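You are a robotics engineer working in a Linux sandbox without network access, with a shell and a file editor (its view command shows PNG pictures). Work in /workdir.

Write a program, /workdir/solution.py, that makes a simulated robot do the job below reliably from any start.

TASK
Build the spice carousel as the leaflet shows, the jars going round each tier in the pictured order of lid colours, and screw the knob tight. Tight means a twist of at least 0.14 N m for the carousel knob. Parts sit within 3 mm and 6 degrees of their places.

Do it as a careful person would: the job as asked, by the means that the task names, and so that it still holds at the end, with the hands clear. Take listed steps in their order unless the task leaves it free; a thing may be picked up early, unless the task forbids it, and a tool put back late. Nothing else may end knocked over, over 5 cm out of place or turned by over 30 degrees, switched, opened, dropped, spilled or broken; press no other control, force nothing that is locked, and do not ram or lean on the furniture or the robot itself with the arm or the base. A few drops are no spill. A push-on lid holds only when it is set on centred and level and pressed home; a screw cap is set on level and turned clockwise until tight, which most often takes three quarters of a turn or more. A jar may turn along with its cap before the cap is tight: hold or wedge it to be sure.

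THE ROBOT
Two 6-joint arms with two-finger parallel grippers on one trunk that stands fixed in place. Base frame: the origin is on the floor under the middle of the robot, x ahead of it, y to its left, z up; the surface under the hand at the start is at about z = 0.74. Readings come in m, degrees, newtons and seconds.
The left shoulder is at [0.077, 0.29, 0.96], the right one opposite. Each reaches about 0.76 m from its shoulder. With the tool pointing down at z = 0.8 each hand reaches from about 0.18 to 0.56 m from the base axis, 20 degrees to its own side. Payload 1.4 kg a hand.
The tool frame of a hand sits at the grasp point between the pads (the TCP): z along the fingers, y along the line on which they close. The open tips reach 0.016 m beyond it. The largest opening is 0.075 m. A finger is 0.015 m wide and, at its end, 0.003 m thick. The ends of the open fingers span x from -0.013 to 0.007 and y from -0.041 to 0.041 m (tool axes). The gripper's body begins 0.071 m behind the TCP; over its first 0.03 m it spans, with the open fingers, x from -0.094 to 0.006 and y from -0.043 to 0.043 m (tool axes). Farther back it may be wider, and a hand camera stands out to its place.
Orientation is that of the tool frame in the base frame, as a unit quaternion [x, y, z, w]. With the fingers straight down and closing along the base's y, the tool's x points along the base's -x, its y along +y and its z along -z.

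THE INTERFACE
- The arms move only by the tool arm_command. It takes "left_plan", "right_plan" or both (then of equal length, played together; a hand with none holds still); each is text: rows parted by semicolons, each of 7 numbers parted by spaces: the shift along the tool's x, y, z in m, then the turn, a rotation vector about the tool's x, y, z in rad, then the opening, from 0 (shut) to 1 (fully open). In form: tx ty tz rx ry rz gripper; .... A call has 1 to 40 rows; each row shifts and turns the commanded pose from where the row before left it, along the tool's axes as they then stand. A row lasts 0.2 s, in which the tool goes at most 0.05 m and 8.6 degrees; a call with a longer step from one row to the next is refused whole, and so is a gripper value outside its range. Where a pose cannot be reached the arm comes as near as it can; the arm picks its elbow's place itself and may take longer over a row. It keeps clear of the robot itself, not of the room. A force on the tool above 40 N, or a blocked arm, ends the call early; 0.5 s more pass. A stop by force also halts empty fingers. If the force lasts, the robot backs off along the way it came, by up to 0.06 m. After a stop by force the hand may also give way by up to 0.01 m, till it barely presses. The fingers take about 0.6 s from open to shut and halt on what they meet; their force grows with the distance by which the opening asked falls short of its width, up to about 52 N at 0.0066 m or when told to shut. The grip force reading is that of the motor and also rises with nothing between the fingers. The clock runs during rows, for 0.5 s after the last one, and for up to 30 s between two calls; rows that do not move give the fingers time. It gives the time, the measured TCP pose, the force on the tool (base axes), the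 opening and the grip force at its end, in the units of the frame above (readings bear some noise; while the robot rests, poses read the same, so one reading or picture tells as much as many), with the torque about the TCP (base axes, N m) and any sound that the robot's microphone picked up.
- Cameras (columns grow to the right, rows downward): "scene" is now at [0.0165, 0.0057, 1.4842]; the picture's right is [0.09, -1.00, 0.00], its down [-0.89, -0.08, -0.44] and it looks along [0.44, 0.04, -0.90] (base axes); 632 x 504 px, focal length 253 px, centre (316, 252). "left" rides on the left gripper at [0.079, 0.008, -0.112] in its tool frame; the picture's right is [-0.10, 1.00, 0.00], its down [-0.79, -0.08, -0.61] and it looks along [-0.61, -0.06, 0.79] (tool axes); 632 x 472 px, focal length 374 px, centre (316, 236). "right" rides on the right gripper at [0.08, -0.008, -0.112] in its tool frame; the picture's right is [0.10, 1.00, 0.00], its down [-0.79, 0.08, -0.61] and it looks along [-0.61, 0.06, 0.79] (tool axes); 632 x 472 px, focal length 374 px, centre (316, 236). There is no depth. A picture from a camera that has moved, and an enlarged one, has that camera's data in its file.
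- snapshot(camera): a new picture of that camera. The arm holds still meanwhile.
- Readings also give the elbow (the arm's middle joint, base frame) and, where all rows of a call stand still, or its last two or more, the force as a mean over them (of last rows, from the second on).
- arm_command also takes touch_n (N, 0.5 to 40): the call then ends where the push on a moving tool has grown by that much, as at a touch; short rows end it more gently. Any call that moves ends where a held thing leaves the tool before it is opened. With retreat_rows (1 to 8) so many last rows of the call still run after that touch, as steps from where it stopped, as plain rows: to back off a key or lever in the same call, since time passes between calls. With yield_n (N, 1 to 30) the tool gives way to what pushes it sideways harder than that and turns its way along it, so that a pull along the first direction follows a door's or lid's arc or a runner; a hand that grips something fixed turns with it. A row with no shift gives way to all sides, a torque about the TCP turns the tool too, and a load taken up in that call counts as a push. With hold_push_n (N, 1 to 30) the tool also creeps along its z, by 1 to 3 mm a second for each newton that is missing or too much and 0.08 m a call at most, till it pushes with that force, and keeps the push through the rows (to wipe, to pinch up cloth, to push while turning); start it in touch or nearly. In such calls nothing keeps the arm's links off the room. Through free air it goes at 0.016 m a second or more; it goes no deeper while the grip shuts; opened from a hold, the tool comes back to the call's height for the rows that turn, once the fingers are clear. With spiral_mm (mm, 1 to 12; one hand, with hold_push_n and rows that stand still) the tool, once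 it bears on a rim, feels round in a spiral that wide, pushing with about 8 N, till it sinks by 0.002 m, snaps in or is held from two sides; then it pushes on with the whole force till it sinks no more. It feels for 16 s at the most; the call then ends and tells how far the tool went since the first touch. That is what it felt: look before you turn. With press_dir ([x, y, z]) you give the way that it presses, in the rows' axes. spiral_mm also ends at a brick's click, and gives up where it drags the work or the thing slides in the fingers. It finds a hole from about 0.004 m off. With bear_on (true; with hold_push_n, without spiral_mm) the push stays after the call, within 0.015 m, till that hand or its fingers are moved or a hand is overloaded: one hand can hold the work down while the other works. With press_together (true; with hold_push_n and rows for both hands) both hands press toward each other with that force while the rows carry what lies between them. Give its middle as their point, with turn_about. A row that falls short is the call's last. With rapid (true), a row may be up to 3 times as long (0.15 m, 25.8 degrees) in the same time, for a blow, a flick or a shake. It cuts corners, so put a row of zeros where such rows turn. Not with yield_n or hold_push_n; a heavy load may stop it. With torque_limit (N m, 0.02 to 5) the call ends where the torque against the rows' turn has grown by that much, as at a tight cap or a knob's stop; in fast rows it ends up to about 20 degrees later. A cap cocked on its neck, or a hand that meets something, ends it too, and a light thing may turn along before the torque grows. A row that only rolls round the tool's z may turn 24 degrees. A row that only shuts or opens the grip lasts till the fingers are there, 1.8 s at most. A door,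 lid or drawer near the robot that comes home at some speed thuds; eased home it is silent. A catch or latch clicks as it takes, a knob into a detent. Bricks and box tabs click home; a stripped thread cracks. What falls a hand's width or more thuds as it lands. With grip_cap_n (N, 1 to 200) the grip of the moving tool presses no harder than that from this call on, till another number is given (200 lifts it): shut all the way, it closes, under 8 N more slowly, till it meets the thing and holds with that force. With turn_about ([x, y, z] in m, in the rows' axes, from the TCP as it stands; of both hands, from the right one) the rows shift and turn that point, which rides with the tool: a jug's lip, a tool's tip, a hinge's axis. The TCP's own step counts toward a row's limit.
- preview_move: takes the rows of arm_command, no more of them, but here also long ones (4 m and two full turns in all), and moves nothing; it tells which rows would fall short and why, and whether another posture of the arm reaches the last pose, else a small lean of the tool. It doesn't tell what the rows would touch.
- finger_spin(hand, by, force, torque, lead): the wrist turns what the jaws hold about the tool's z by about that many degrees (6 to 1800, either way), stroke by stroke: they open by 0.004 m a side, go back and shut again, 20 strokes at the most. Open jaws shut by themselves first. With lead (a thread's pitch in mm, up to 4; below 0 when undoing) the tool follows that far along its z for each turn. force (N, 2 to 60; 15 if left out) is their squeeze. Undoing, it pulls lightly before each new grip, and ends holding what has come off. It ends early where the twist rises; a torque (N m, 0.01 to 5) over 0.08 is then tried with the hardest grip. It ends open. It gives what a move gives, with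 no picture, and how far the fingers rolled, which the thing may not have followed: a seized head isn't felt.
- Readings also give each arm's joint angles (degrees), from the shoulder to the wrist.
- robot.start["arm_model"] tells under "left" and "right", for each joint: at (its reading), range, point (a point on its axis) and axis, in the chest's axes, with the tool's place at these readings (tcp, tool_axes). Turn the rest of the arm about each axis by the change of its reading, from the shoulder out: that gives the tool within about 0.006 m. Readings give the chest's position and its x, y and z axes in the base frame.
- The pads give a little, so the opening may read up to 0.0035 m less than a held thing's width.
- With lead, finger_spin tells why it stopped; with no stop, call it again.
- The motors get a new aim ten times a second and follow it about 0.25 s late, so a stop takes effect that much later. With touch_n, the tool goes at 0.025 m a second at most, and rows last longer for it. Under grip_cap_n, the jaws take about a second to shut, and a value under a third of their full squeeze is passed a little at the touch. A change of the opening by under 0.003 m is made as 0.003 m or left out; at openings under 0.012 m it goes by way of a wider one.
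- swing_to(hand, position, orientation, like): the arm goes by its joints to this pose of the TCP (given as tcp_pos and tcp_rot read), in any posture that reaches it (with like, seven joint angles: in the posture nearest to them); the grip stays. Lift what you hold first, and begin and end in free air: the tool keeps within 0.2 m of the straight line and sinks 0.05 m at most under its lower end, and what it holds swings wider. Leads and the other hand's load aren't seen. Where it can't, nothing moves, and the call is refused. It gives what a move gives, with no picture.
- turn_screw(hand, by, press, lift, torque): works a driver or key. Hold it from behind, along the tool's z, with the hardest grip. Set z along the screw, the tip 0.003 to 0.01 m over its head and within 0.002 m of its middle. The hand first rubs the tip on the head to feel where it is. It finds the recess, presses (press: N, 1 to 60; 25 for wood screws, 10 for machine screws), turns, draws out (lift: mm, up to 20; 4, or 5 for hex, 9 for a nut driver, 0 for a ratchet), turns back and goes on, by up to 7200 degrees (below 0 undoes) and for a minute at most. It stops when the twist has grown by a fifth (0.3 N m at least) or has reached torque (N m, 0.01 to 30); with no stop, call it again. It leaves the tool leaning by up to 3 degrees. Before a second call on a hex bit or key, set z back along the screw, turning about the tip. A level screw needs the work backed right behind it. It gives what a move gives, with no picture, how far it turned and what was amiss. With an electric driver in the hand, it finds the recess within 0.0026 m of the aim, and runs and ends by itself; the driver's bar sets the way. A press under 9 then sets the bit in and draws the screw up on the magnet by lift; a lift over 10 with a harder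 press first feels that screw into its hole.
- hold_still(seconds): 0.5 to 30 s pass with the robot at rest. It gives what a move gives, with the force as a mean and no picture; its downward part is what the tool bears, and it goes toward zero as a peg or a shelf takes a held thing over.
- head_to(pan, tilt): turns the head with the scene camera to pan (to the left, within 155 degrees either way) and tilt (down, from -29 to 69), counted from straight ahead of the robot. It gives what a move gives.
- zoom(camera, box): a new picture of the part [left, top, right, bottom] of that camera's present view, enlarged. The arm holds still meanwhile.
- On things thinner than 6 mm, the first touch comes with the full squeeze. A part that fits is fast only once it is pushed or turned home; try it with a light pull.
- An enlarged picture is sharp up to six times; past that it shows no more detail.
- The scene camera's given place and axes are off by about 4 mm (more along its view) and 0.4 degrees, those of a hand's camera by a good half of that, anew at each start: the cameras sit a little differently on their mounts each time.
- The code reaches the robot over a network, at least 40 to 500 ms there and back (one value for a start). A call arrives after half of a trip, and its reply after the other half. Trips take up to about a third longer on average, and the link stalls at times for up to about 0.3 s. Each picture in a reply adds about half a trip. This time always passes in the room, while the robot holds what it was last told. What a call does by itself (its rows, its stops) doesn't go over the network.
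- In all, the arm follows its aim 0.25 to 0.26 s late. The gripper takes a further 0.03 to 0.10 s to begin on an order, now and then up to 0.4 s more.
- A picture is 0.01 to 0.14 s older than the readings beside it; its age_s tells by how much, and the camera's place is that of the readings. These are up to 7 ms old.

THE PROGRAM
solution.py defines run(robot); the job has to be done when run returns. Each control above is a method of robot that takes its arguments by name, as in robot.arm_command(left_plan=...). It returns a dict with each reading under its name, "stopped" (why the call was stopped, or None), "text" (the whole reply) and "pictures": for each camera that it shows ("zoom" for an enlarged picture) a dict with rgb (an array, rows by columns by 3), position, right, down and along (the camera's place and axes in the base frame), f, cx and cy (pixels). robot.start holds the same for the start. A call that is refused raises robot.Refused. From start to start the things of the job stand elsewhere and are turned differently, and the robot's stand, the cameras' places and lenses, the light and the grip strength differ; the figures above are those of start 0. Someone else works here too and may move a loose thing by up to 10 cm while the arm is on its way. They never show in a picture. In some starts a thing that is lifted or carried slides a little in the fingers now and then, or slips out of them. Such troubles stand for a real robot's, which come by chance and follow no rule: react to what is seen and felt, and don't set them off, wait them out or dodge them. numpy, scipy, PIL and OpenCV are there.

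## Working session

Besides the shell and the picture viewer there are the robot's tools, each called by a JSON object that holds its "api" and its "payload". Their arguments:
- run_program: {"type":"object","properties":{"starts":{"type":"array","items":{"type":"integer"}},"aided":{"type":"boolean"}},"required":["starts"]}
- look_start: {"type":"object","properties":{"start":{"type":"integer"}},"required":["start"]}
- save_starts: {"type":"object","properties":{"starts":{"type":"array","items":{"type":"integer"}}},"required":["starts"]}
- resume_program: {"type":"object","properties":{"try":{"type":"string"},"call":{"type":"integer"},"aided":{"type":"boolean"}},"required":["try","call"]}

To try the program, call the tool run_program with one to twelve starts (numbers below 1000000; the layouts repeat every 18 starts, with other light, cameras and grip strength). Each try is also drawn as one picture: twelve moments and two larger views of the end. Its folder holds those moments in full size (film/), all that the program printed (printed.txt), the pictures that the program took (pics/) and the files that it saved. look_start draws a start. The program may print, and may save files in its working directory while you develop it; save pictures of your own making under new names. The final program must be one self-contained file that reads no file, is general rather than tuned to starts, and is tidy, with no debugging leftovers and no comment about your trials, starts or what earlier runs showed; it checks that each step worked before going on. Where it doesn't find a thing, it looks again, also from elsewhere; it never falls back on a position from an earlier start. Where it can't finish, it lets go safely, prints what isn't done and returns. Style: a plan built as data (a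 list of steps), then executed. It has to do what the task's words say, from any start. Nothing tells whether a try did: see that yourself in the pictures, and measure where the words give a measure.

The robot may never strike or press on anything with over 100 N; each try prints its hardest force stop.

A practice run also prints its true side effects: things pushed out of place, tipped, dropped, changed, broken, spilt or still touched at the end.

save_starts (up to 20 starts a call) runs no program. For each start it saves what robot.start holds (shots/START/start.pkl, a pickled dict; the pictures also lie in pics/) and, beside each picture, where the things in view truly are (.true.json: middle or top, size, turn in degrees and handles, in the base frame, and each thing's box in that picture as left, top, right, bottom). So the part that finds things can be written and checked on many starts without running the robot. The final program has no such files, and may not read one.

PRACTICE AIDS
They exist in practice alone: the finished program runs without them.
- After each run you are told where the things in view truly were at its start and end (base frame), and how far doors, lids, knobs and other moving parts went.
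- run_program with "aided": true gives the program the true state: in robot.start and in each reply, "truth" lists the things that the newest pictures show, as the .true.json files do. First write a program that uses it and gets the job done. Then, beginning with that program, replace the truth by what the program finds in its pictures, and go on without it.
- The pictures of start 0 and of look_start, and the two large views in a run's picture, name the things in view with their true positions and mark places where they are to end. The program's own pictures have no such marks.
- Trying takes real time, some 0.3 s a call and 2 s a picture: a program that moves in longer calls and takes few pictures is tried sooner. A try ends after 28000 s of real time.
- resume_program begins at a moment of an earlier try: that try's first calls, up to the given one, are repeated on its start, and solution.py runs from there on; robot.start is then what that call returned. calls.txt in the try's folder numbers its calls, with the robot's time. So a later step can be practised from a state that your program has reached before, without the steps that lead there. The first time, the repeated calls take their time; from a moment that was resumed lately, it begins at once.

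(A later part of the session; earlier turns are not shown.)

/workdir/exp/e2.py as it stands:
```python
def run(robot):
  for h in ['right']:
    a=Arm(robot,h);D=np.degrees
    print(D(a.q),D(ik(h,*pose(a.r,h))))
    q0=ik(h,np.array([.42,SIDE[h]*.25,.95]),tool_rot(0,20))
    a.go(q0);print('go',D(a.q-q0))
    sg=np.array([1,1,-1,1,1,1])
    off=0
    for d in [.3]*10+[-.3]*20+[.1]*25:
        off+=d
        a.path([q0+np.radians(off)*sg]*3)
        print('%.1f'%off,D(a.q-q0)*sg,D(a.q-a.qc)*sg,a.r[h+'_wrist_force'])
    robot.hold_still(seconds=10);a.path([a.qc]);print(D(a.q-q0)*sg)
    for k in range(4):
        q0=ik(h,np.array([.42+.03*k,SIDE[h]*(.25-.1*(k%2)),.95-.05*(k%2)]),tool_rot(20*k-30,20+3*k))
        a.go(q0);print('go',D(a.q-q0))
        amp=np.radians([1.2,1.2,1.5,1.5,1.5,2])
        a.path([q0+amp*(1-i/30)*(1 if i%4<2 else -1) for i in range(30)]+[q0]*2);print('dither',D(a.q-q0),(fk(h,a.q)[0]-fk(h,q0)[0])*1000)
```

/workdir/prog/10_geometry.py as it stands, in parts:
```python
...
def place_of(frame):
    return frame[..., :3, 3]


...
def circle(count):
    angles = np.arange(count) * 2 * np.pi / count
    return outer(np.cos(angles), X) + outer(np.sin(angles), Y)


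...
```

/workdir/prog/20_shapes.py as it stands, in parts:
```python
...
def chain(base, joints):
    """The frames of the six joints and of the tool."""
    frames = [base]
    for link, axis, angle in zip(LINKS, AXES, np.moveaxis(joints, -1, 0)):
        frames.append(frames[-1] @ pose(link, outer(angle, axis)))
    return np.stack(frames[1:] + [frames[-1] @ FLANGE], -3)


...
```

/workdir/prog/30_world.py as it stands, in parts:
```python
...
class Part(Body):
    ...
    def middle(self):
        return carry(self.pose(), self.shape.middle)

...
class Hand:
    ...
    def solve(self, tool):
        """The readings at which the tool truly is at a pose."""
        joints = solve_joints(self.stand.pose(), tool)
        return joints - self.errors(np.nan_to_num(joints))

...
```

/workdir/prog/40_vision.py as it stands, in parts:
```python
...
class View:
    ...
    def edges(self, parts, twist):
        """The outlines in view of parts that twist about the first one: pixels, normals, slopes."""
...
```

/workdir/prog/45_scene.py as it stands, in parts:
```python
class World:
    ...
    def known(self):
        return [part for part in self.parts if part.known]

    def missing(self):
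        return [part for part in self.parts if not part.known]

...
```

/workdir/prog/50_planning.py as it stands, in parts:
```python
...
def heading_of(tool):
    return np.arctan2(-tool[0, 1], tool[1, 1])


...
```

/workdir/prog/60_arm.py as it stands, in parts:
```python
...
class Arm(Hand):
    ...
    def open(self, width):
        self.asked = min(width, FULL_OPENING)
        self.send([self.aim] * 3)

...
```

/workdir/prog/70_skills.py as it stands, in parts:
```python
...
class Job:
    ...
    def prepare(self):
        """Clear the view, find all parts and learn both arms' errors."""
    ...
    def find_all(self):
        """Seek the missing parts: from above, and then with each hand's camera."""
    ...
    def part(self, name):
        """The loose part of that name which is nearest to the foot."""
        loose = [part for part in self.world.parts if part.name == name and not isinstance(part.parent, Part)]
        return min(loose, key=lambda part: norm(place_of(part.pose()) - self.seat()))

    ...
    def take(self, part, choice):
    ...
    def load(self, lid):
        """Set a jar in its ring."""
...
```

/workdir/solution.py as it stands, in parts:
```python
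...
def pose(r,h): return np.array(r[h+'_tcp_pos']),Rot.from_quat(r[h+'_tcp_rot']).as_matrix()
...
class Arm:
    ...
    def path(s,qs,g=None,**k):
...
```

```bash
cd /workdir; cat prog/45_scene.py prog/50_planning.py prog/60_arm.py
```

```text
class World:
    """The parts, the cameras and the arms as they are believed to be."""

    def __init__(self):
        self.belief, self.random = Belief(), np.random.default_rng(0)
        self.hands, self.leaflet = [], []
        names = ["foot"] + [name for _, name in PLAN]
        self.parts = [Part(self.belief, name) for name in names]
        self.foot = self.parts[0]

    def known(self):
        return [part for part in self.parts if part.known]

    def missing(self):
        return [part for part in self.parts if not part.known]

    def rods(self, but=()):
        rows = [part.rods().rows for part in self.known() if part not in but]
        return Rods(np.vstack(rows) if rows else [])

    def screens(self, camera):
        """All but the parts that can stand in a camera's way."""
        solids = [PLATE, *self.leaflet]
        for hand in self.hands:
            solids += hand.blocks()[:-2] if camera.parent is hand else hand.blocks() + [hand.limbs()]
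        return solids

    def is_free(self, part, frame, gap=-4 * MM):
        """Whether there is room on the table for a part at a pose."""
        middle = carry(frame, part.shape.middle)
        gaps = [norm((other.middle() - middle)[0, :2]) - other.shape.radius
                for other in self.known() if other is not part and not other.parent]
        gaps += [board.distance(middle)[0] for board in self.leaflet]
        return min(gaps, default=1) - part.shape.radius > gap

    def check(self, view, widest=10):
        """Refine the belief by all that a view shows. Returns each part's grade, if it is in view."""
        def size(part):
            return part.shape.radius / norm(place_of(part.pose()) - view.eye)

        grades = {}
        for part in sorted(self.known(), key=size, reverse=True):
            fit = view.fit([part], widest)
            if fit:
                grades[part] = fit.grade
                if fit.grade > SEEN:
                    view.accept(fit)
        return grades

    def search(self, view):
        """Look for the missing parts all over a view."""
        for shape in sorted(SHAPES.values(), key=lambda shape: -shape.radius):
            parts = [part for part in self.missing() if part.shape is shape]
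            if not parts:
                continue
            spots = view.disc_spots(shape, [part.colour for part in parts])
            if shape is SHAPES["turntable"]:
                spots = [[frame @ pose(turn=k * 10 * DEG * Z) for frame in frames[:3] for k in range(6)]
                         for frames in spots]
            if shape is SHAPES["knob"]:
                spots = [view.knob_spots() + spots[0]]
            offers = [(self.rate(view, part, frame), part) for part, frames in zip(parts, spots) for frame in frames]
            for (worth, frame), part in sorted(offers, key=lambda offer: -offer[0][0]):
                if worth > 0.3 and not part.known and self.is_free(part, frame):
                    part.attach(None, frame, ON_TABLE)
                    fit = view.fit([part], widest=2)
                    part.known = bool(fit) and fit.grade > SEEN
                    if part.known:
                        view.accept(fit)

    def rate(self, view, part, frame):
        """How much the picture near a pose looks like a part, and the pose that fits best."""
        part.attach(None, frame, ON_TABLE)
        fit = view.fit([part], widest=3 * MM * view.focal / norm(place_of(frame) - view.eye))
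        if not fit or fit.grade < SEEN:
            return 0, frame
        top = face_points(part.shape) if part.upright() else outer(np.linspace(0.036, 0.048, 8), Z)
        top = carry(fit.frame, top)
        shown = view.shows(top, part)
        if shown.mean() < 0.6:
            return 0, frame
        return fit.grade * likeness(np.median(view.colours(top[shown]), 0), part.colour) ** 0.5, fit.frame


# ---------------------------------------------------------------------------- planning

class Trouble(Exception):
    """A step did not go as it should."""


LIMIT_SLACK = 4 * DEG
TILTS = np.arange(-25, 41, 5) * DEG
HEADINGS = np.arange(0, 360, 10) * DEG
LIFTS = np.array([0, 30, 60, 90]) * MM

# One way for a hand to be at a part: the tool's pose and how high it can rise from there.
Stance = namedtuple("Stance", "cost tool lift")


def upright_grip(shape, tilt):
    """The pose in the tool's frame of a standing part, gripped from above at a tilt."""
    tool = tool_turn(0, tilt)
    height = shape.tips + (carry(tool, PAD[None]) - carry(tool, FINGER[0]))[:, 2].max()
    return inverse(pose(height * Z) @ tool @ pose(-PAD))


def standing_tools(held, place, headings=HEADINGS):
    """The tool's poses that stand a held part upright at a place, for some headings of the tool."""
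    down = tool_turn(0, 0)
    axis = (down @ held)[:3, 2]
    side = np.cross(axis, Z)
    tools = pose(turn=outer(headings, Z)) @ pose(turn=side / (norm(side) + 1e-12) * np.arccos(axis[2].clip(-1, 1))) @ down
    return pose(place - place_of(tools @ held)) @ tools


def heading_of(tool):
    return np.arctan2(-tool[0, 1], tool[1, 1])


class Room:
    """What one arm has to keep clear of, and the search for poses and paths that do."""

    def __init__(self, world, hand, opening, load=None, but=()):
        self.world, self.hand = world, hand
        self.skin = hand.skin(opening)
        self.fingertips = self.skin[:, 2] > -40 * MM
        if load:
            self.skin = np.vstack([self.skin, carry(load.local(), load.shape.skin)])
        other = next(other for other in world.hands if other is not hand)
        places = place_of(other.frames(other.joints))
        gripper = np.r_[places[4], places[6], 0.11]
        self.rods = np.vstack([world.rods(but=[load, *but]).rows, PLINTHS.rows, other.limbs().rows, gripper])
        self.blocks = [PLATE, *world.leaflet]

    def distance(self, points):
        """From each point to the nearest thing but the table, up to 0.1 m."""
        ends, reach = self.rods[:, :6].reshape(-1, 2, 3), self.rods[:, 6:] + 0.1
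        near = ((ends.min(1) - reach < points.max(0)) & (ends.max(1) + reach > points.min(0))).all(1)
        gaps = [solid.distance(points) for solid in [Rods(self.rods[near]), *self.blocks]]
        return np.min(gaps + [np.minimum(ROOM - abs(points[:, 1]), 0.1)], 0)

    def clearance(self, joints, at_table=False):
        """The room around the arm in each posture; at the table the fingertips may come close to it."""
        gaps = []
        for frames in self.hand.frames(joints):
            skin, places = carry(frames[6], self.skin), place_of(frames)
            limbs = np.linspace(places[2], places[3], 5), np.linspace(places[3], places[4], 3)
            lowest = skin[~self.fingertips if at_table else slice(None), 2].min()
            gaps.append(min(self.distance(skin).min(), self.distance(np.vstack(limbs)).min() - 0.06, lowest - TABLE))
        return np.array(gaps)

    def stance(self, tools, lifts=LIFTS, needed=2):
        """The best of some tool poses, each reached straight down through the first lifts at least."""
        joints = self.hand.solve(raised(tools[:, None], lifts))
        slacks = slack(joints)
        counts = np.cumprod(slacks > LIMIT_SLACK, 1).sum(1)
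        tightest = np.where(np.arange(len(lifts)) < counts[:, None], slacks, np.pi).min(1)
        costs = np.exp(-tightest / (6 * DEG)) + 0.15 * (len(lifts) - counts) + 0.05 * np.nan_to_num(joints[:, 0, 5]) ** 2
        best = Stance(np.inf, None, 0)
        for i in np.argsort(costs):
            if counts[i] >= needed and costs[i] < best.cost:
                gap = np.inf
                for posture in joints[i, :counts[i]]:
                    gap = min(gap, self.clearance(posture[None], at_table=True)[0])
                    cost = costs[i] + 4 * np.exp(-gap / (5 * MM)) if gap > 2 * MM else np.inf
                    if cost >= best.cost:
                        break
                else:
                    best = Stance(cost, tools[i], lifts[counts[i] - 1])
        return best

    def path(self, goal):
        """Postures from here to a goal: the straight way in the joints, bulged as little as will do."""
        shares = (1 - np.cos(np.linspace(0, np.pi, 41))) / 2
        straight = self.hand.joints + outer(shares, goal - self.hand.joints)
        ends = self.clearance(straight[[0, -1]])
        bulges = self.world.random.normal((0, -12, -6, 0, 0, 0), (10, 14, 16, 10, 5, 5), (150, 6)) * DEG
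        bulges[:, 3] -= bulges[:, 1] + bulges[:, 2]
        bulges = np.vstack([np.zeros(6), bulges[np.argsort(norm(bulges, axis=1))]])
        for margin in (25 * MM, 12 * MM):
            for bulge in bulges:
                path = straight + outer(np.sqrt(np.sin(np.pi * shares).clip(0)), bulge)
                path[1:-1] = path[1:-1].clip(LOWEST + LIMIT_SLACK, HIGHEST - LIMIT_SLACK)
                places = place_of(self.hand.frames(path)[:, 6])
                wanted = np.min([end + 0.2 * norm(places - places[i], axis=1) for i, end in zip((0, -1), ends)], 0)
                wanted = np.minimum(wanted - 3 * MM, margin)
                if all((self.clearance(path[k::5]) > wanted[k::5]).all() for k in (2, 0, 4, 1, 3)):
                    return path
        raise Trouble("there is no clear way for the arm")


# ---------------------------------------------------------------------------- moving an arm

def posture_read(hand, reply):
    """The joints from a reply, their coarse angles refined by the tool's pose."""
    swing, shoulder, _, elbow, pitch, bend, roll = reply[f"{hand.side}_joint angles"]
    sign = hand.sign
    joints = np.array([-sign * swing, shoulder, elbow - 90, pitch - 90, sign * (bend - 90), sign * roll]) * DEG
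    tool = pose(reply[f"{hand.side}_tcp_pos"], Rotation.from_quat(reply[f"{hand.side}_tcp_rot"]).as_rotvec())
    frames = chain(hand.base, joints)
    miss = np.r_[place_of(tool) - place_of(frames[6]), turn_of(tool @ inverse(frames[6]))]
    weight = 0.04 * DEG / spread(0.1, 0.05)
    slopes = motion_at(place_of(tool), joint_twists(frames)) * weight[:, None]
    return joints + np.linalg.solve(slopes.T @ slopes + np.eye(6), slopes.T @ (miss * weight))


class Arm(Hand):
    """Moves an arm whose joints stick until the aim leads them by their friction band."""

    BAND = np.array([0.4, 1.1, 1.0, 0.8, 0.75, 0.75]) * DEG
    SHAKE = np.array([1, 1, -1, 1, 1, 1])  # with these signs a shake moves the fingertips least

    def __init__(self, robot, world, side):
        super().__init__(world.belief, side)
        self.robot, self.world, self.load = robot, world, None
        self.band, self.droop, self.asked = self.BAND.copy(), np.zeros(6), FULL_OPENING
        self.read(robot.start)
        self.aim = self.joints
        mount = inverse(chain(self.base, self.joints)[6]) @ camera_pose(robot.start["pictures"][side])
        self.camera = Body(world.belief, self, mount, spread(2, 0.2))
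        self.parked = np.array([72 * self.sign, -10, 10, -8, 0, 0]) * DEG

    def read(self, reply):
        self.joints, self.opening = posture_read(self, reply), reply[f"{self.side}_width"]
        self.belief.forget(self.play, self.PLAY)

    def anchor(self, joints):
        """Give the motors an absolute aim, close to where they are, for the rows to count from."""
        tool = chain(self.base, joints)[6]
        turn = Rotation.from_matrix(tool[:3, :3]).as_quat()
        self.read(self.robot.swing_to(hand=self.side, position=place_of(tool).tolist(), orientation=turn.tolist()))
        self.aim = joints

    def send(self, aims, **options):
        """Play one row for each aim, or more where a row would be too long."""
        longest = spread(48, 8.3)[2:4] * (2.9 if options.get("rapid") else 1)
        rows = []
        for aim in np.clip(aims, LOWEST + DEG / 2, HIGHEST - DEG / 2):
            for count in range(2, 99):
                tools = chain(self.base, np.linspace(self.aim, aim, count))[:, 6]
                steps = inverse(tools[:-1]) @ tools[1:]
                steps = np.c_[place_of(steps), turn_of(steps)]
                if (norm(steps.reshape(-1, 2, 3), axis=2) < longest).all():
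                    break
            rows += [" ".join(f"{x:.7f}" for x in (*step, self.asked / FULL_OPENING)) for step in steps]
            self.aim = aim
        for first in range(0, len(rows), 40):
            reply = self.robot.arm_command(**{f"{self.side}_plan": ";".join(rows[first:first + 40])}, **options)
            self.read(reply)
            if reply["stopped"]:
                self.anchor(self.joints)
                raise Trouble(f"the {self.side} arm was stopped: {reply['stopped']}")
        return reply

    def follow(self, path, pace, free=True):
        """Go through postures at a pace (m for each row), each joint led by its friction band."""
        places = place_of(chain(self.base, path)[:, 6])
        steps = np.maximum(norm(np.diff(places, axis=0), axis=1), 0.25 * abs(np.diff(path, axis=0)).max(1))
        way = np.r_[0, np.cumsum(steps + 1e-9)]
        marks = way[-1] * (1 - np.cos(np.linspace(0, np.pi, 3 + int(way[-1] / pace)))) / 2
        postures = np.column_stack([np.interp(marks, way, angles) for angles in path.T])
        reached, lead, aims = path[0].copy(), np.zeros(6), []
        for posture, ahead in zip(postures[1:], np.vstack([postures[2:], postures[-1]])):
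            moving = abs(ahead - reached) > 0.15 * DEG
            lead[moving], reached[moving] = np.sign(ahead - reached)[moving], posture[moving]
            aims.append(posture - self.droop + lead * self.band)
        self.send(aims + [aims[-1]] * 2 + [path[-1] - self.droop])
        if free:
            sure = lead * (path[-1] - postures[len(postures) // 2]) > 1.5 * DEG
            self.band = (self.band + 0.3 * sure * lead * (path[-1] - self.joints)).clip(0.3 * self.BAND, 2.5 * self.BAND)

    def travel(self, goal):
        """Go to a posture by a way that is clear."""
        self.follow(Room(self.world, self, max(self.opening, self.asked), self.load).path(goal), 0.03)

    def posture(self, tool):
        joints = self.solve(tool)
        if np.min(slack(joints)) < DEG:
            raise Trouble("a pose is out of reach")
        return joints

    def glide(self, tool, pace=0.012, free=True):
        """Take the tool along a straight line."""
        here = self.pose()
        twist = np.r_[place_of(tool) - place_of(here), turn_of(tool @ inverse(here))]
        path = self.posture(twisted(here, outer(np.linspace(0, 1, 12)[1:], twist)))
        self.follow(np.vstack([self.joints, path]), pace, free)

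    def settle(self, tool, rows=16, free=True):
        """Come to a pose close by, under a fading shake of the aim that undoes the friction."""
        goal = self.posture(tool)
        centres = goal + outer(np.linspace(1, -1, rows).clip(0), self.joints - goal) * (not free)
        shake = np.linspace(1.55, 0.7, rows) * np.resize([1, 1, -1, -1], rows)
        self.send([*(centres - self.droop + outer(shake, self.SHAKE * self.band)), goal - self.droop], rapid=True)
        if free:
            self.droop = (self.droop + 0.5 * (self.joints - goal)).clip(-self.BAND, self.BAND)

    def open(self, width):
        self.asked = min(width, FULL_OPENING)
        self.send([self.aim] * 3)

    def shut(self, force):
        self.asked = 0
        self.send([self.aim] * 5, grip_cap_n=force)
```

```bash
cd /workdir; cat prog/70_skills.py prog/80_run.py; cat lib.py; cat t17.py; nproc; free -g
```

```text
# ---------------------------------------------------------------------------- doing the job

GRIP_FORCE = 30
SPARE = 8 * MM  # room beside a part for each finger as it comes
LOOSE = 4 * MM  # the same as it lets go
LOST = 0.45  # a part that shows less of its outline is not where it was
IN_HAND = spread((1.5, 0.5, 1.5), (1, 3, 1))
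SLIP = spread((1.5, 0.1, 1.5), (0.3, 2, 0.3))

# Where the hand cameras look from (x, y to the own side, z, heading to the own side, tilt).
LOOKOUTS = [(0.36, 0.3, 1.03, 0, 15), (0.27, 0.12, 1.02, -140, 0), (0.27, 0.3, 0.98, -100, -15),
            (0.36, 0.08, 1.05, -20, 10), (0.3, 0.35, 1.02, 40, 0), (0.46, 0.3, 1.05, -10, 25)]

Choice = namedtuple("Choice", "cost arm grip take give")


class Job:
    def __init__(self, robot):
        self.robot, self.world = robot, World()
        self.arms = self.world.hands = [Arm(robot, self.world, side) for side in SIDES]
        self.scene = self.whole = None
        self.stack, self.first_ring = [], {}

    # ------------------------------------------------------------------------ looking

    def prepare(self):
        """Clear the view, find all parts and learn both arms' errors."""
        for arm in self.arms:
            arm.follow(np.array([arm.joints, np.r_[arm.joints[0], arm.parked[1:]], arm.parked]), 0.03)
            arm.anchor(arm.parked)
        self.robot.head_to(pan=0, tilt=60)
        picture = self.robot.snapshot(camera="scene")["pictures"]["scene"]
        self.scene = Body(self.world.belief, None, camera_pose(picture), spread(3, 0.3))
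        self.whole = View(self.world, self.scene, picture)
        score, frame = self.panorama().leaflet()
        if score < 0.6:
            raise Trouble("the leaflet was not found")
        self.world.leaflet = [LEAFLET.moved(frame)]
        self.survey()
        if not self.world.foot.known:
            raise Trouble("the foot was not found")
        for arm in self.arms:
            for lookout in LOOKOUTS[:2]:
                self.look_from(arm, lookout)
        self.find_all()

    def zoom(self, left, top, width, height):
        box = [float(x) for x in (left, top, left + width, top + height)]
        return self.robot.zoom(camera="scene", box=box)["pictures"]["zoom"]

    def panorama(self):
        """The whole workspace at four times the scene camera's scale."""
        height, width = np.array(self.whole.image.shape[:2]) // 4
        top = round(self.whole.project(grid(WORKSPACE[0], (0,), (TABLE,)))[:, 1].mean()) - height
        tiles = [[self.zoom(i * width, top + j * height, width, height) for i in range(4)] for j in range(2)]
        rgb = np.vstack([np.hstack([tile["rgb"] for tile in row]) for row in tiles])
        return View(self.world, self.scene, {**tiles[0][0], "rgb": rgb})

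    def close_up(self, points):
        """The scene camera's view of some points and what lies around them."""
        full = np.array(self.whole.image.shape[1::-1])
        pixels = self.whole.project(points)
        size = full * np.clip(((np.ptp(pixels, axis=0) + 20) / full).max(), 1 / 6, 1)
        corner = ((pixels.min(0) + pixels.max(0) - size) / 2).clip(0, full - size)
        return View(self.world, self.scene, self.zoom(*corner, *size))

    def take_in(self, view, widest=10):
        """Update the belief from a view, and seek there the loose parts that have gone from their places."""
        grades = self.world.check(view, widest)
        for part, grade in grades.items():
            if grade < LOST and not part.parent and part is not self.world.foot:
                part.known = False
        self.world.search(view)
        return grades

    def survey(self):
        return self.take_in(self.panorama())

    def look(self, arm):
        if arm.load:
            arm.load.loosen(SLIP)
        view = View(self.world, arm.camera, self.robot.snapshot(camera=arm.side)["pictures"][arm.side])
        if view.doubt() < 8:
            return self.take_in(view)
        view.align()
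        return self.take_in(view, widest=2)

    def look_from(self, arm, lookout):
        x, y, z, heading, tilt = lookout
        self.give_way(arm)
        tool = pose((x, y * arm.sign, z)) @ tool_turn(heading * arm.sign * DEG, tilt * DEG)
        arm.travel(arm.solve(tool).clip(LOWEST + LIMIT_SLACK, HIGHEST - LIMIT_SLACK))
        self.look(arm)

    def give_way(self, arm=None):
        """Park the arms, all but one."""
        for other in self.arms:
            if other is not arm and abs(other.joints - other.parked).max() > 5 * DEG:
                other.travel(other.parked)

    def find_all(self):
        """Seek the missing parts: from above, and then with each hand's camera."""
        if self.world.missing():
            self.give_way()
            self.survey()
        for arm in self.arms:
            for lookout in LOOKOUTS[1:]:
                if self.world.missing():
                    self.look_from(arm, lookout)
        if self.world.missing():
            raise Trouble("not found: " + ", ".join(part.name for part in self.world.missing()))

    def home_in(self, arm, target, point, tolerance, helped=False):
        """Settle and look until a point of the tool's frame is where the target pose puts it."""
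        for _ in range(5):
            arm.settle(target())
            self.look(arm)
            if helped:
                self.take_in(self.close_up(np.vstack([part.rods().skin() for part in (self.world.foot, arm.load)])))
            miss = carry(arm.pose(), point()) - carry(target(), point())
            if norm(miss * (1, 1, 0.5)) < tolerance:
                return
            tolerance *= 1.25
        raise Trouble("the hand does not come to its place")

    # ------------------------------------------------------------------------ choosing

    def choose(self, part, give):
        """The best arm, grip and stances to take a part and bring it to where give(arm, grip) says."""
        best = Choice(np.inf, *[None] * 4)
        for arm in self.arms:
            room = Room(self.world, arm, part.shape.grip + 2 * SPARE, but=[part])
            reach = norm((place_of(part.pose()) - place_of(arm.base))[:2])
            for tilt in sorted(TILTS, key=lambda tilt: abs(tilt - 12 * DEG)):
                grip = upright_grip(part.shape, tilt)
                cost = (tilt - 12 * DEG) ** 2 + reach**2
                if cost < best.cost:
                    take = room.stance(standing_tools(grip, place_of(part.pose())))
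                    if cost + take.cost < best.cost:
                        stance = give(arm, grip)
                        if cost + take.cost + stance.cost < best.cost:
                            best = Choice(cost + take.cost + stance.cost, arm, grip, take, stance)
        return best

    def seat(self):
        """The place on the post where the next part comes to rest."""
        return place_of(self.world.foot.pose()) + (FOOT_TOP + sum(part.shape.height for part in self.stack)) * Z

    def post_top(self):
        return place_of(self.world.foot.pose()) + POST_TOP * Z

    def on_post(self, part, arm, held):
        """The stance in which a hand lets go of a part on the post: as low as the post lets it come."""
        seat, top = self.seat(), self.post_top()
        skin = carry(inverse(held), arm.skin(part.shape.grip))
        over = skin[norm(skin[:, :2], axis=1) < 11 * MM, 2]
        drop = max(0, top[2] + 8 * MM - over.min(initial=1) - seat[2])
        room = Room(self.world, arm, part.shape.grip + 2 * LOOSE, but=[part, self.world.foot, *self.stack[-1:]])
        lifts = np.linspace(0, top[2] + 25 * MM - seat[2] - drop, 4)
        stance = room.stance(standing_tools(held, seat + drop * Z), lifts, len(lifts))
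        return stance._replace(cost=stance.cost + 2 * drop)

    def ring(self, lid):
        """The top turntable, and the place on it for a lid colour."""
        tier = [part for part in self.stack if part.name == "turntable"][-1]
        lids = [name for action, name in PLAN if action == "load"]
        lids = lids[:6] if lid in lids[:6] else lids[6:]
        if tier not in self.first_ring:
            jars = np.array([place_of(self.part(name).pose()) for name in lids])
            ways = [norm(jars - carry(tier.pose(), np.roll(RINGS, -k, 0)), axis=1).sum() for k in range(6)]
            self.first_ring[tier] = np.argmin(ways)
        return tier, RINGS[(self.first_ring[tier] + lids.index(lid)) % 6] + RING_FLOOR * Z

    def part(self, name):
        """The loose part of that name which is nearest to the foot."""
        loose = [part for part in self.world.parts if part.name == name and not isinstance(part.parent, Part)]
        return min(loose, key=lambda part: norm(place_of(part.pose()) - self.seat()))

    # ------------------------------------------------------------------------ handling

    def take(self, part, choice):
        arm, heading = choice.arm, heading_of(choice.take.tool)

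        def target():
            if not part.known or norm(place_of(part.pose()) - planned) > 8 * MM:
                raise Trouble(f"the {part.name} part has been moved")
            return standing_tools(choice.grip, place_of(part.pose()), heading)

        planned = place_of(part.pose())
        self.give_way(arm)
        arm.asked = part.shape.grip + 2 * SPARE
        arm.travel(arm.posture(raised(target(), choice.take.lift)))
        self.look(arm)
        arm.glide(raised(target(), 4 * MM))
        self.home_in(arm, target, lambda: PAD[None], 2 * MM)
        arm.shut(GRIP_FORCE)
        if not -5 * MM < arm.opening - part.shape.grip < 2 * MM:
            raise Trouble(f"the fingers did not close on the {part.name} part")
        held = inverse(arm.pose()) @ part.pose()
        on_axis = place_of(held) + held[:3, 2] * ((PAD - place_of(held)) @ held[:3, 2])
        part.attach(arm, pose(-on_axis[1] * Y) @ held, IN_HAND)
        arm.load = part
        arm.glide(raised(arm.pose(), choice.take.lift))
        self.check_load(arm)

    def check_load(self, arm):
        if self.look(arm).get(arm.load, 1) < LOST or arm.opening < arm.load.shape.grip - 6 * MM:
            raise Trouble(f"the {arm.load.name} part is not in the hand as it should be")

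    def let_go(self, arm, parent, place, deviations, lift):
        """Open, rise, and look whether the part now stands at a place on its new parent."""
        part, arm.load = arm.load, None
        axes = inverse(parent.pose()) @ part.pose()
        arm.open(part.shape.grip + 2 * LOOSE)
        part.attach(parent, pose(place, np.arctan2(axes[1, 0], axes[0, 0]) * Z), deviations)
        self.jolt()
        arm.glide(raised(arm.pose(), lift))
        grade = self.look(arm).get(part, 0)
        if grade < SEEN:
            grade = self.take_in(self.close_up(part.rods().skin())).get(part, 0)
        if grade < SEEN:
            raise Trouble(f"the {part.name} part is not seen in its place")

    def jolt(self):
        """A touch may have shifted the foot and turned the turntables."""
        self.world.foot.loosen(spread((1.5, 1.5, 0), 0))
        for part in self.stack:
            part.loosen(spread(0, (0, 0, 2)))

    def thread(self, name):
        """Slide a part down the post."""
        part = self.part(name)
        choice = self.choose(part, lambda arm, grip: self.on_post(part, arm, grip))
        arm = choice.arm
        if not arm:
            raise Trouble(f"no grip brings the {name} to the post")
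        self.take(part, choice)
        give = self.on_post(part, arm, part.local())
        if give.tool is None:
            raise Trouble(f"the {name} cannot be brought to the post in this grip")
        depth = place_of(give.tool @ part.local())[2] - self.post_top()[2]

        def over(height):
            return standing_tools(part.local(), self.post_top() + height * Z, heading_of(give.tool))

        arm.travel(arm.posture(over(25 * MM)))
        self.check_load(arm)
        arm.glide(over(7 * MM))
        self.home_in(arm, lambda: over(4 * MM), lambda: place_of(part.local())[None], 0.9 * MM, helped=True)
        arm.settle(over(-10 * MM), rows=24, free=False)
        if place_of(part.pose())[2] - self.post_top()[2] > -5 * MM:
            raise Trouble(f"the {name} did not go onto the post")
        arm.glide(over(depth), pace=0.006, free=False)
        place = (self.seat() - place_of(self.world.foot.pose()))
        self.stack.append(part)
        self.let_go(arm, self.world.foot, place, spread((0.4, 0.4, 0.5), (0.3, 0.3, 5)), 25 * MM - depth)

    def load(self, lid):
        """Set a jar in its ring."""
        jar, (tier, spot) = self.part(lid), self.ring(lid)

        def ring():
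            return carry(tier.pose(), spot[None])[0]

        def in_ring(arm, held):
            return Room(self.world, arm, jar.shape.grip + 2 * LOOSE, but=[jar]).stance(standing_tools(held, ring()))

        choice = self.choose(jar, in_ring)
        arm = choice.arm
        if not arm:
            raise Trouble(f"no grip brings the {lid} jar to its ring")
        self.take(jar, choice)
        give = in_ring(arm, jar.local())
        if give.tool is None:
            raise Trouble(f"the {lid} jar cannot be brought to its ring in this grip")

        def over(height):
            return standing_tools(jar.local(), ring() + height * Z, heading_of(give.tool))

        rim = RING_TOP - RING_FLOOR
        arm.travel(arm.posture(over(give.lift)))
        self.check_load(arm)
        arm.glide(over(rim + 8 * MM))
        self.home_in(arm, lambda: over(rim + 5 * MM), lambda: place_of(jar.local())[None], 1.3 * MM)
        arm.settle(over(-1 * MM), free=False)
        if place_of(jar.pose())[2] - ring()[2] > rim / 2:
            raise Trouble(f"the {lid} jar did not go into its ring")
        self.let_go(arm, tier, spot, spread((1, 1, 0.3), 0.2), give.lift)


def run(robot):
    job = Job(robot)
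    job.prepare()
    for action, name in PLAN:
        job.find_all()
        getattr(job, action)(name)
import glob,os
os.environ['OPENBLAS_NUM_THREADS']='1'
for _f in sorted(glob.glob('/workdir/prog/[0-8]*.py')): exec(compile(open(_f).read(),_f,'exec'))
import pickle,time,sys
from PIL import Image
np.set_printoptions(precision=3,suppress=True,linewidth=170)
def overlay(v,parts,sc=1,grades={}):
    im=(np.clip(v.image*.62,0,1)**.8*255).astype(np.uint8)
    if sc!=1: im=cv2.resize(im,None,fx=sc,fy=sc,interpolation=cv2.INTER_CUBIC)
    for p in parts:
        u,n,s=v.edges([p],np.zeros(6))
        for x in u: cv2.circle(im,tuple(((x+.5)*sc*16-8).astype(int)),14,(0,255,0) if grades.get(p,1)>SEEN else (255,0,255),-1,cv2.LINE_AA,4)
        if len(u): cv2.putText(im,p.name+(' %.2f'%grades[p] if p in grades else ''),tuple((u.max(0)*sc).astype(int)),0,.45,(0,0,255),1)
    return im
exec(open('lib.py').read())
import json
class FakeRobot: pass
NAMES={'chili':'red','paprika':'orange','turmeric':'yellow','cumin':'brown','pepper':'black','garlic':'white','oregano':'green','mint':'teal','thyme':'blue','sumac':'purple','ginger':'pink','sage':'grey','carousel':'foot','jar':'turntable','brass':'collar','spacer':'spacer'}
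def make(k):
    r=FakeRobot();r.start=pickle.load(open(f'shots/{k}/start.pkl','rb'));job=Job(r);w=job.world
    T={}
    for c in('scene','left','right'):
        for t in json.load(open(f'shots/{k}/pics/000_{c}.true.json'))['things']: T[t['name'],tuple(t['centre'])]=t
    for t in T.values():
        p=[p for p in w.missing() if p.name==NAMES[t['name'].split()[0]]][0];p.attach(None,pose(t['centre'][:2]+[TABLE],(t['yaw']+30)*DEG*Z),ON_TABLE);p.known=True
    f=place_of(w.foot.pose());w.leaflet=[LEAFLET.moved(pose(f+[.2,0,0]))]
    for a in job.arms: a.joints=a.parked
    return job
def show(c,name,t,extra=''):
    if not c.arm: print('   %-9s NONE'%name,extra);return
    tilt=np.arcsin(-c.take.tool[2,0])/DEG
    if c.cost>float(os.environ.get('TH',0)): print('   %-9s %-5s cost %.2f (%.2f %.2f) tilt %3.0f head %4.0f %4.0f lift %.0f %.0f  %.1fs'%(name,c.arm.side,c.cost,c.take.cost,c.give.cost,tilt,heading_of(c.take.tool)/DEG,heading_of(c.give.tool)/DEG,c.take.lift/MM,c.give.lift/MM,time.time()-t),extra)
if __name__=='__main__':
  for k in map(int,sys.argv[1:]):
    job=make(k);w=job.world;print(k,place_of(w.foot.pose()))
    for p in w.missing():
        while not p.known:
            f=pose((w.random.uniform(.25,.55),w.random.uniform(-.3,.3),TABLE))
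            if w.is_free(p,f,.025): p.attach(None,f,ON_TABLE);p.known=True
    for action,name in PLAN:
        p=job.part(name);t=time.time();was=place_of(p.pose())[:2]
        if action in('thread','screw'):
            c=job.choose(p,lambda a,g:job.on_post(p,a,g));show(c,name,t,(was,(place_of(c.give.tool@c.grip)-job.seat())[2].round(3)) if c.arm else was)
            p.attach(w.foot,pose(job.seat()-place_of(w.foot.pose())),ON_TABLE);job.stack.append(p)
        else:
            tier,spot=job.ring(name);R=carry(tier.pose(),spot[None])[0]
            c=job.choose(p,lambda a,g:Room(w,a,p.shape.grip+2*LOOSE,but=[p]).stance(standing_tools(g,R)));show(c,name,t,(was,R))
            p.attach(tier,pose(spot),ON_TABLE)
2
               total        used        free      shared  buff/cache   available
Mem:               3           0           3           0           0           3
Swap:              0           0           0
```

```bash
cd /workdir; ls runs/008_start7 | head -20; head -c 1500 runs/008_start7/calls.txt; echo; cat exp/e6.py | head -70; python3 -c "
import json
d=json.load(open('shots/7/pics/000_scene.true.json'))
for t in d['things'][:16]: print(t)
print([k for k in d])
"
```

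```text
calls.txt
film
film.png
log.pkl
pics
printed.txt
solution.py
1 2.0 s arm_command
2 5.0 s arm_command
3 6.7 s arm_command
4 6.9 s snapshot
5 7.2 s zoom
6 7.5 s zoom
7 9.3 s arm_command
8 12.0 s arm_command
9 13.6 s arm_command
10 13.8 s snapshot
11 14.1 s zoom
12 14.4 s zoom
13 16.2 s arm_command
14 17.9 s arm_command
15 18.1 s snapshot
16 18.4 s zoom
17 20.4 s arm_command
18 20.6 s snapshot
19 20.9 s zoom
20 22.8 s arm_command
21 23.1 s snapshot
22 23.3 s zoom
23 25.3 s arm_command
24 25.6 s snapshot
25 25.8 s zoom

def proj(p, X):
    d=np.array(X)-p['position']
    return np.stack([p['cx']+p['f']*(d@p['right'])/(d@p['along']), p['cy']+p['f']*(d@p['down'])/(d@p['along'])],-1)
def run(robot):
  log=[];D=np.degrees;A={h:Arm(robot,h) for h in SIDE}
  band=np.radians([.45,1.35,1.2,1.0,.8,.75])*[1,1,-1,1,1,1]
  def dither(a):
      q0=a.qc.copy();e0=D(a.q-q0)
      a.path([q0+band*1.6*(1-i/36)*(1 if i%4<2 else -1) for i in range(24)]+[q0]*2,rapid=True);print(a.h,'before',e0,'dither',D(a.q-q0),(fk(a.h,a.q)[0]-fk(a.h,q0)[0])*1000)
  for h,a in A.items():
    p,R=fk(h,a.q);park=np.radians([72*SIDE[h],-10,10,-5,0,0])
    mid=park.copy();mid[0]=a.q[0]
    a.go(mid);a.go(park);dither(a)
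    p,R=fk(h,park)
    try:
        a.r=robot.swing_to(hand=h,position=list(p),orientation=list(Rot.from_matrix(R).as_quat()));print(a.r['text'][:200].replace('\n',' | '));a.q=read_q(a.r,h);dither(a)
    except robot.Refused as e: print('refused',e)
  r=robot.head_to(pan=0,tilt=60);print(r['head pan, tilt'],list(r['pictures']))
  sc=robot.snapshot(camera='scene')['pictures']['scene'];log.append(dict(h='whole',pic=sc))
  u=proj(sc,[(x,y,z) for x in(.16,.8) for y in (-.64,.64) for z in (.74,.81)]);lo=np.floor(u.min(0));hi=u.max(0);print(lo,hi,sc['f'])
  n=np.ceil((hi-lo)/[158,126]).astype(int);lo=np.round((lo+hi-n*[158,126])/2).clip(0)
  for j in range(n[1]):
    for i in range(n[0]):
        b=lo+[158*i,126*j];log.append(dict(h='scene',ij=(i,j),pic=robot.zoom(camera='scene',box=[b[0],b[1],b[0]+158,b[1]+126])['pictures']['zoom']))
  for h,a in A.items():
    s=SIDE[h];park=a.qc.copy()
    for p,yaw,tilt in [([.36,.3*s,1.03],0,15),([.27,.12*s,1.02],-140*s,0),([.27,.3*s,.97],-100*s,-15)]:
        q=ik(h,np.array(p),tool_rot(yaw,tilt));q=np.clip(q,LO+.03,HI-.03);a.go(q);a.path([q]*2)
        log.append(dict(h=h,q=a.q,qc=a.qc,r={k:v for k,v in a.r.items() if k not in('truth','pictures')},pic=robot.snapshot(camera=h)['pictures'][h]))
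    if h=='left': a.go(park)
  pickle.dump((log,robot.start.get('truth')),open('log.pkl','wb'))
{'name': 'carousel foot', 'centre': [0.48, 0.03, 0.834], 'size': [0.152, 0.152, 0.187], 'yaw': -90.0, 'tilt': 0, 'foot_top_z': [0.74, 0.927], 'box': [302, 211, 349, 268]}
{'name': 'jar turntable', 'centre': [0.499, 0.446, 0.76], 'size': [0.17, 0.17, 0.04], 'yaw': 92.0, 'tilt': 0, 'foot_top_z': [0.74, 0.78], 'box': [177, 210, 229, 253]}
{'name': 'brass collar', 'centre': [0.563, 0.198, 0.746], 'size': [0.028, 0.027, 0.012], 'yaw': 49.0, 'tilt': 0, 'foot_top_z': [0.74, 0.752], 'box': [275, 218, 283, 226]}
{'name': 'jar turntable', 'centre': [0.526, -0.363, 0.76], 'size': [0.17, 0.17, 0.04], 'yaw': 79.0, 'tilt': 0, 'foot_top_z': [0.74, 0.78], 'box': [420, 224, 474, 270]}
{'name': 'brass collar', 'centre': [0.404, 0.152, 0.746], 'size': [0.028, 0.027, 0.012], 'yaw': -171.0, 'tilt': 0, 'foot_top_z': [0.74, 0.752], 'box': [280, 259, 289, 269]}
{'name': 'spacer tube', 'centre': [0.345, 0.272, 0.765], 'size': [0.024, 0.023, 0.05], 'yaw': -142.0, 'tilt': 0, 'foot_top_z': [0.74, 0.79], 'box': [235, 267, 247, 282]}
{'name': 'chili jar', 'centre': [0.44, 0.28, 0.774], 'size': [0.04, 0.04, 0.068], 'yaw': -4.0, 'tilt': 0, 'foot_top_z': [0.74, 0.808], 'box': [236, 235, 254, 256]}
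{'name': 'paprika jar', 'centre': [0.451, -0.189, 0.774], 'size': [0.04, 0.04, 0.068], 'yaw': -111.0, 'tilt': 0, 'foot_top_z': [0.74, 0.808], 'box': [388, 246, 406, 268]}
{'name': 'turmeric jar', 'centre': [0.426, 0.217, 0.774], 'size': [0.04, 0.04, 0.068], 'yaw': -169.0, 'tilt': 0, 'foot_top_z': [0.74, 0.808], 'box': [256, 240, 272, 262]}
{'name': 'cumin jar', 'centre': [0.607, -0.051, 0.774], 'size': [0.04, 0.04, 0.068], 'yaw': 1.0, 'tilt': 0, 'foot_top_z': [0.74, 0.808], 'box': [346, 202, 360, 223]}
{'name': 'pepper jar', 'centre': [0.328, -0.1, 0.774], 'size': [0.04, 0.04, 0.068], 'yaw': 32.0, 'tilt': 0, 'foot_top_z': [0.74, 0.808], 'box': [358, 280, 376, 302]}
{'name': 'garlic jar', 'centre': [0.493, 0.165, 0.774], 'size': [0.04, 0.04, 0.068], 'yaw': -7.0, 'tilt': 0, 'foot_top_z': [0.74, 0.808], 'box': [277, 224, 291, 246]}
{'name': 'oregano jar', 'centre': [0.291, -0.251, 0.774], 'size': [0.04, 0.04, 0.068], 'yaw': -61.0, 'tilt': 0, 'foot_top_z': [0.74, 0.808], 'box': [411, 298, 433, 320]}
{'name': 'mint jar', 'centre': [0.69, 0.249, 0.774], 'size': [0.04, 0.04, 0.068], 'yaw': 59.0, 'tilt': 0, 'foot_top_z': [0.74, 0.808], 'box': [263, 177, 277, 198]}
{'name': 'thyme jar', 'centre': [0.564, -0.153, 0.774], 'size': [0.04, 0.04, 0.068], 'yaw': -157.0, 'tilt': 0, 'foot_top_z': [0.74, 0.808], 'box': [376, 215, 392, 236]}
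{'name': 'sumac jar', 'centre': [0.321, 0.152, 0.774], 'size': [0.04, 0.04, 0.068], 'yaw': 81.0, 'tilt': 0, 'foot_top_z': [0.74, 0.808], 'box': [270, 274, 287, 295]}
['time_s', 'things']
```

```bash
cd /workdir; mkdir -p dev; cat > dev/spy.py <<'EOF'


# ======================================================================== development harness
import pickle, time, traceback, json, os
np.set_printoptions(precision=2, suppress=True, linewidth=200)
_NAMES={'chili':'red','paprika':'orange','turmeric':'yellow','cumin':'brown','pepper':'black','garlic':'white','oregano':'green','mint':'teal','thyme':'blue','sumac':'purple','ginger':'pink','sage':'grey'}
def _name(n):
    w=n.split()
    return _NAMES.get(w[0]) or next((k for k in ('foot','turntable','collar','spacer','knob') if k in w),n)
_LOG=open('dev.txt','w');_S=dict(n=0,t=0,truth=[],rec=[])
def say(*a): print(*a,file=_LOG,flush=True)
class Spy:
    def __init__(s,r): s._r=r;s.start=r.start;s.Refused=r.Refused
    def __getattr__(s,name):
        f=getattr(s._r,name)
        def call(**k):
            _S['n']+=1
            try: r=f(**k)
            except s.Refused as e: say('#%d %s REFUSED %s'%(_S['n'],name,e));raise
            _S['t']=r.get('time_s',_S['t'])
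            if r.get('truth'): _S['truth']=r['truth'];_S['tn']=_S['n']
            _S['rec'].append((_S['n'],name,k,{a:b for a,b in r.items() if a not in('pictures',)}))
            if name not in('snapshot','zoom'):
                h=k.get('hand') or ('left' if 'left_plan' in k else 'right')
                o={a:(b.count(';')+1 if a.endswith('plan') else b) for a,b in k.items() if a not in('position','orientation')}
                x={a:b for a,b in r.items() if b and not a.startswith(('left_','right_','chest','head','time_s','text','pictures','truth'))}
                say('#%d %.1fs %s %s F%s T%s w%.1f g%.0f'%(_S['n'],_S['t'],name,o,r.get(h+'_wrist_force'),r.get(h+'_torque'),r.get(h+'_width',0)/MM,r.get(h+'_finger_force',0)),x or '')
            return r
        return call
def _overlay(v,parts,grades):
    im=(np.clip(v.image*.62,0,1)**.8*255).astype(np.uint8);sc=1.5 if im.shape[1]<1000 else 1
    if sc!=1: im=cv2.resize(im,None,fx=sc,fy=sc,interpolation=cv2.INTER_CUBIC)
    for p in parts:
        u,n,s=v.edges([p],np.zeros(6))
        for x in u: cv2.circle(im,tuple(((x+.5)*sc*16-8).astype(int)),14,(0,255,0) if grades.get(p,1)>SEEN else (255,0,255),-1,cv2.LINE_AA,4)
        if len(u): cv2.putText(im,p.name+(' %.2f'%grades[p] if p in grades else ''),tuple((u.max(0)*sc).astype(int)),0,.45,(0,0,255),1)
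    return im
def _truth_of(p):
    T=_S['truth'];T=T['things'] if isinstance(T,dict) else T
    c=[t for t in T if _name(t['name'])==p.name]
    return min(c,key=lambda t:norm(p.middle()[0]-t['centre'])) if c else None
def _wrap(cls,name,after=None,before=None):
    f=getattr(cls,name)
    def g(self,*a,**k):
        if before: before(self,*a,**k)
        r=f(self,*a,**k)
        if after: after(self,r,*a,**k)
        return r
    setattr(cls,name,g)
def _after_take_in(job,grades,view,*a,**k):
    cam=view.camera.parent.side if view.camera.parent else 'scene'
    cv2.imwrite('ov_%04d.jpg'%_S['n'],_overlay(view,job.world.known(),grades)[...,::-1],[1,80])
    say('#%d view %s:'%(_S['n'],cam),' '.join('%s %.2f'%(p.name,g) for p,g in grades.items()),'| missing',[p.name for p in job.world.missing()])
    if _S.get('tn')==_S['n']:
        out=[]
        for p in [job.world.foot]+[a.load for a in job.arms if a.load]+[_S.get('part')]:
            t=p and _truth_of(p)
            if t and p.name not in [o[0] for o in out]: out.append((p.name,(p.middle()[0]-t['centre'])/MM,'tilt %.1f/%s'%(np.arccos(p.pose()[2,2].clip(-1,1))/DEG,t['tilt']),t['centre'],t['yaw']))
        say('      belief-truth',*[x for o in out for x in o])
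_wrap(Job,'take_in',_after_take_in)
_wrap(Arm,'follow',lambda a,r,path,*x,**k:say('      follow',a.side,'q',a.joints/DEG,'err',(a.joints-path[-1])/DEG,'mm',(place_of(chain(a.base,a.joints)[6])-place_of(chain(a.base,path[-1])[6]))/MM,'band',a.band/DEG))
_wrap(Arm,'settle',lambda a,r,tool,*x,**k:say('      settle',a.side,'err',(a.joints-a.solve(tool))/DEG,'mm',(place_of(a.pose())-place_of(tool))/MM,'droop',a.droop/DEG))
def _after_choose(job,c,part,*a,**k):
    _S['part']=part
    if c.arm: say('   choice',part.name,c.arm.side,'cost %.2f tilt %.0f head %.0f %.0f lift %.0f %.0f'%(c.cost,np.arcsin(-c.take.tool[2,0])/DEG,heading_of(c.take.tool)/DEG,heading_of(c.give.tool)/DEG,c.take.lift/MM,c.give.lift/MM))
_wrap(Job,'choose',_after_choose)
class _P(pickle.Pickler):
    def persistent_id(s,o):
        if isinstance(o,Spy): return 'robot'
        if isinstance(o,type) and globals().get(o.__name__) is o: return 'cls '+o.__name__
        if isinstance(o,Shape): return 'shape '+next(k for k,v in SHAPES.items() if v is o)
class _U(pickle.Unpickler):
    def persistent_load(s,i):
        return s.robot if i=='robot' else globals()[i[4:]] if i.startswith('cls') else SHAPES[i[6:]]
def save_state(job,tag):
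    with open('state_%04d.pkl'%_S['n'],'wb') as f: _P(f).dump(job)
    say('=== state at call',_S['n'],tag,'t=%.0f cpu=%.0f'%(_S['t'],time.process_time()))
def load_state(spy,path):
    u=_U(open(path,'rb'));u.robot=spy;_S['n']=int(path[-8:-4]);return u.load()
for _n in ('thread','load','screw'):
    if hasattr(Job,_n): _wrap(Job,_n,before=lambda job,name,_n=_n:save_state(job,(_n,name)))
_real_run=run
def run(robot):
    spy=Spy(robot)
    try: (globals().get('experiment') or _real_run)(spy)
    except Exception:
        say(traceback.format_exc());print(traceback.format_exc()[-400:])
    finally:
        pickle.dump(_S['rec'],open('rec.pkl','wb'));print('calls',_S['n'],'t',_S['t'],'cpu %.0f'%time.process_time())
EOF
cat > build.sh <<'EOF'
#!/bin/bash
# build.sh [final | experiment-file]
cd /workdir
if [ "$1" = final ]; then cat prog/[0-8]*.py > solution.py; else cat prog/[0-8]*.py dev/spy.py $1 > solution.py; fi
python3 -m py_compile solution.py
EOF
chmod +x build.sh
cat > dev/x1.py <<'EOF'
def experiment(robot):
    job = Job(robot)
    job.prepare()
    for action, name in PLAN[:4]:
        job.find_all()
        getattr(job, action)(name)
    save_state(job,'end')
EOF
./build.sh dev/x1.py
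```

```text
(no output)
```

{"api": "run_program", "payload": {"starts": [7], "aided": true}}

```text
start 7: the program ran to its end; ended at 138 s after 63 calls; force stops 0; side effects: none; picture: runs/011_start7/film.png
truly, at the start (base frame, m): carousel foot middle [0.48, 0.03, 0.834], turned -90.0 degrees; jar turntable middle [0.499, 0.446, 0.76], turned 92.0 degrees; brass collar middle [0.563, 0.198, 0.746], turned 49.0 degrees; jar turntable middle [0.526, -0.363, 0.76], turned 79.0 degrees; brass collar middle [0.404, 0.152, 0.746], turned -171.0 degrees; spacer tube middle [0.345, 0.272, 0.765], turned -142.0 degrees; chili jar middle [0.44, 0.28, 0.774], turned -4.0 degrees; paprika jar middle [0.451, -0.189, 0.774], turned -111.0 degrees; turmeric jar middle [0.426, 0.217, 0.774], turned -169.0 degrees; cumin jar middle [0.607, -0.051, 0.774], turned 1.0 degrees; pepper jar middle [0.328, -0.1, 0.774], turned 32.0 degrees; garlic jar middle [0.493, 0.165, 0.774], turned -7.0 degrees; oregano jar middle [0.291, -0.251, 0.774], turned -61.0 degrees; mint jar middle [0.69, 0.249, 0.774], turned 59.0 degrees; thyme jar middle [0.564, -0.153, 0.774], turned -157.0 degrees; sumac jar middle [0.321, 0.152, 0.774], turned 81.0 degrees
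truly, at the end (base frame, m): carousel foot middle [0.48, 0.03, 0.834], turned -90.0 degrees; brass collar middle [0.563, 0.198, 0.746], turned 49.0 degrees; jar turntable middle [0.526, -0.363, 0.76], turned 79.0 degrees; brass collar middle [0.48, 0.03, 0.764], turned 131.0 degrees; spacer tube middle [0.345, 0.272, 0.765], turned -142.0 degrees; chili jar middle [0.44, 0.28, 0.774], turned -4.0 degrees; paprika jar middle [0.451, -0.189, 0.774], turned -111.0 degrees; turmeric jar middle [0.426, 0.217, 0.774], turned -169.0 degrees; cumin jar middle [0.607, -0.051, 0.774], turned 1.0 degrees; pepper jar middle [0.328, -0.1, 0.774], turned 32.0 degrees; garlic jar middle [0.493, 0.165, 0.774], turned -7.0 degrees; oregano jar middle [0.291, -0.251, 0.774], turned -61.0 degrees; mint jar middle [0.69, 0.249, 0.774], turned 59.0 degrees; thyme jar middle [0.564, -0.153, 0.774], turned -157.0 degrees; sumac jar middle [0.321, 0.152, 0.774], turned 81.0 degrees; ginger jar middle [0.586, 0.277, 0.774], turned 105.0 degrees
", line 1301, in thread
    self.let_go(arm, self.world.foot, place, spread((0.4, 0.4, 0.5), (0.3, 0.3, 5)), 25 * MM - depth)
    ~~~~~~~~~~~^^^^^^^^^^^^^^^^^^^^^^^^^^^^^^^^^^^^^^^^^^^^^^^^^^^^^^^^^^^^^^^^^^^^^^^^^^^^^^^^^^^^^^
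  File "solution.py", line 1267, in let_go
    raise Trouble(f"the {part.name} part is not seen in its place")
<run_path>.Trouble: the collar part is not seen in its place

calls 63 t 136.9 cpu 20
```

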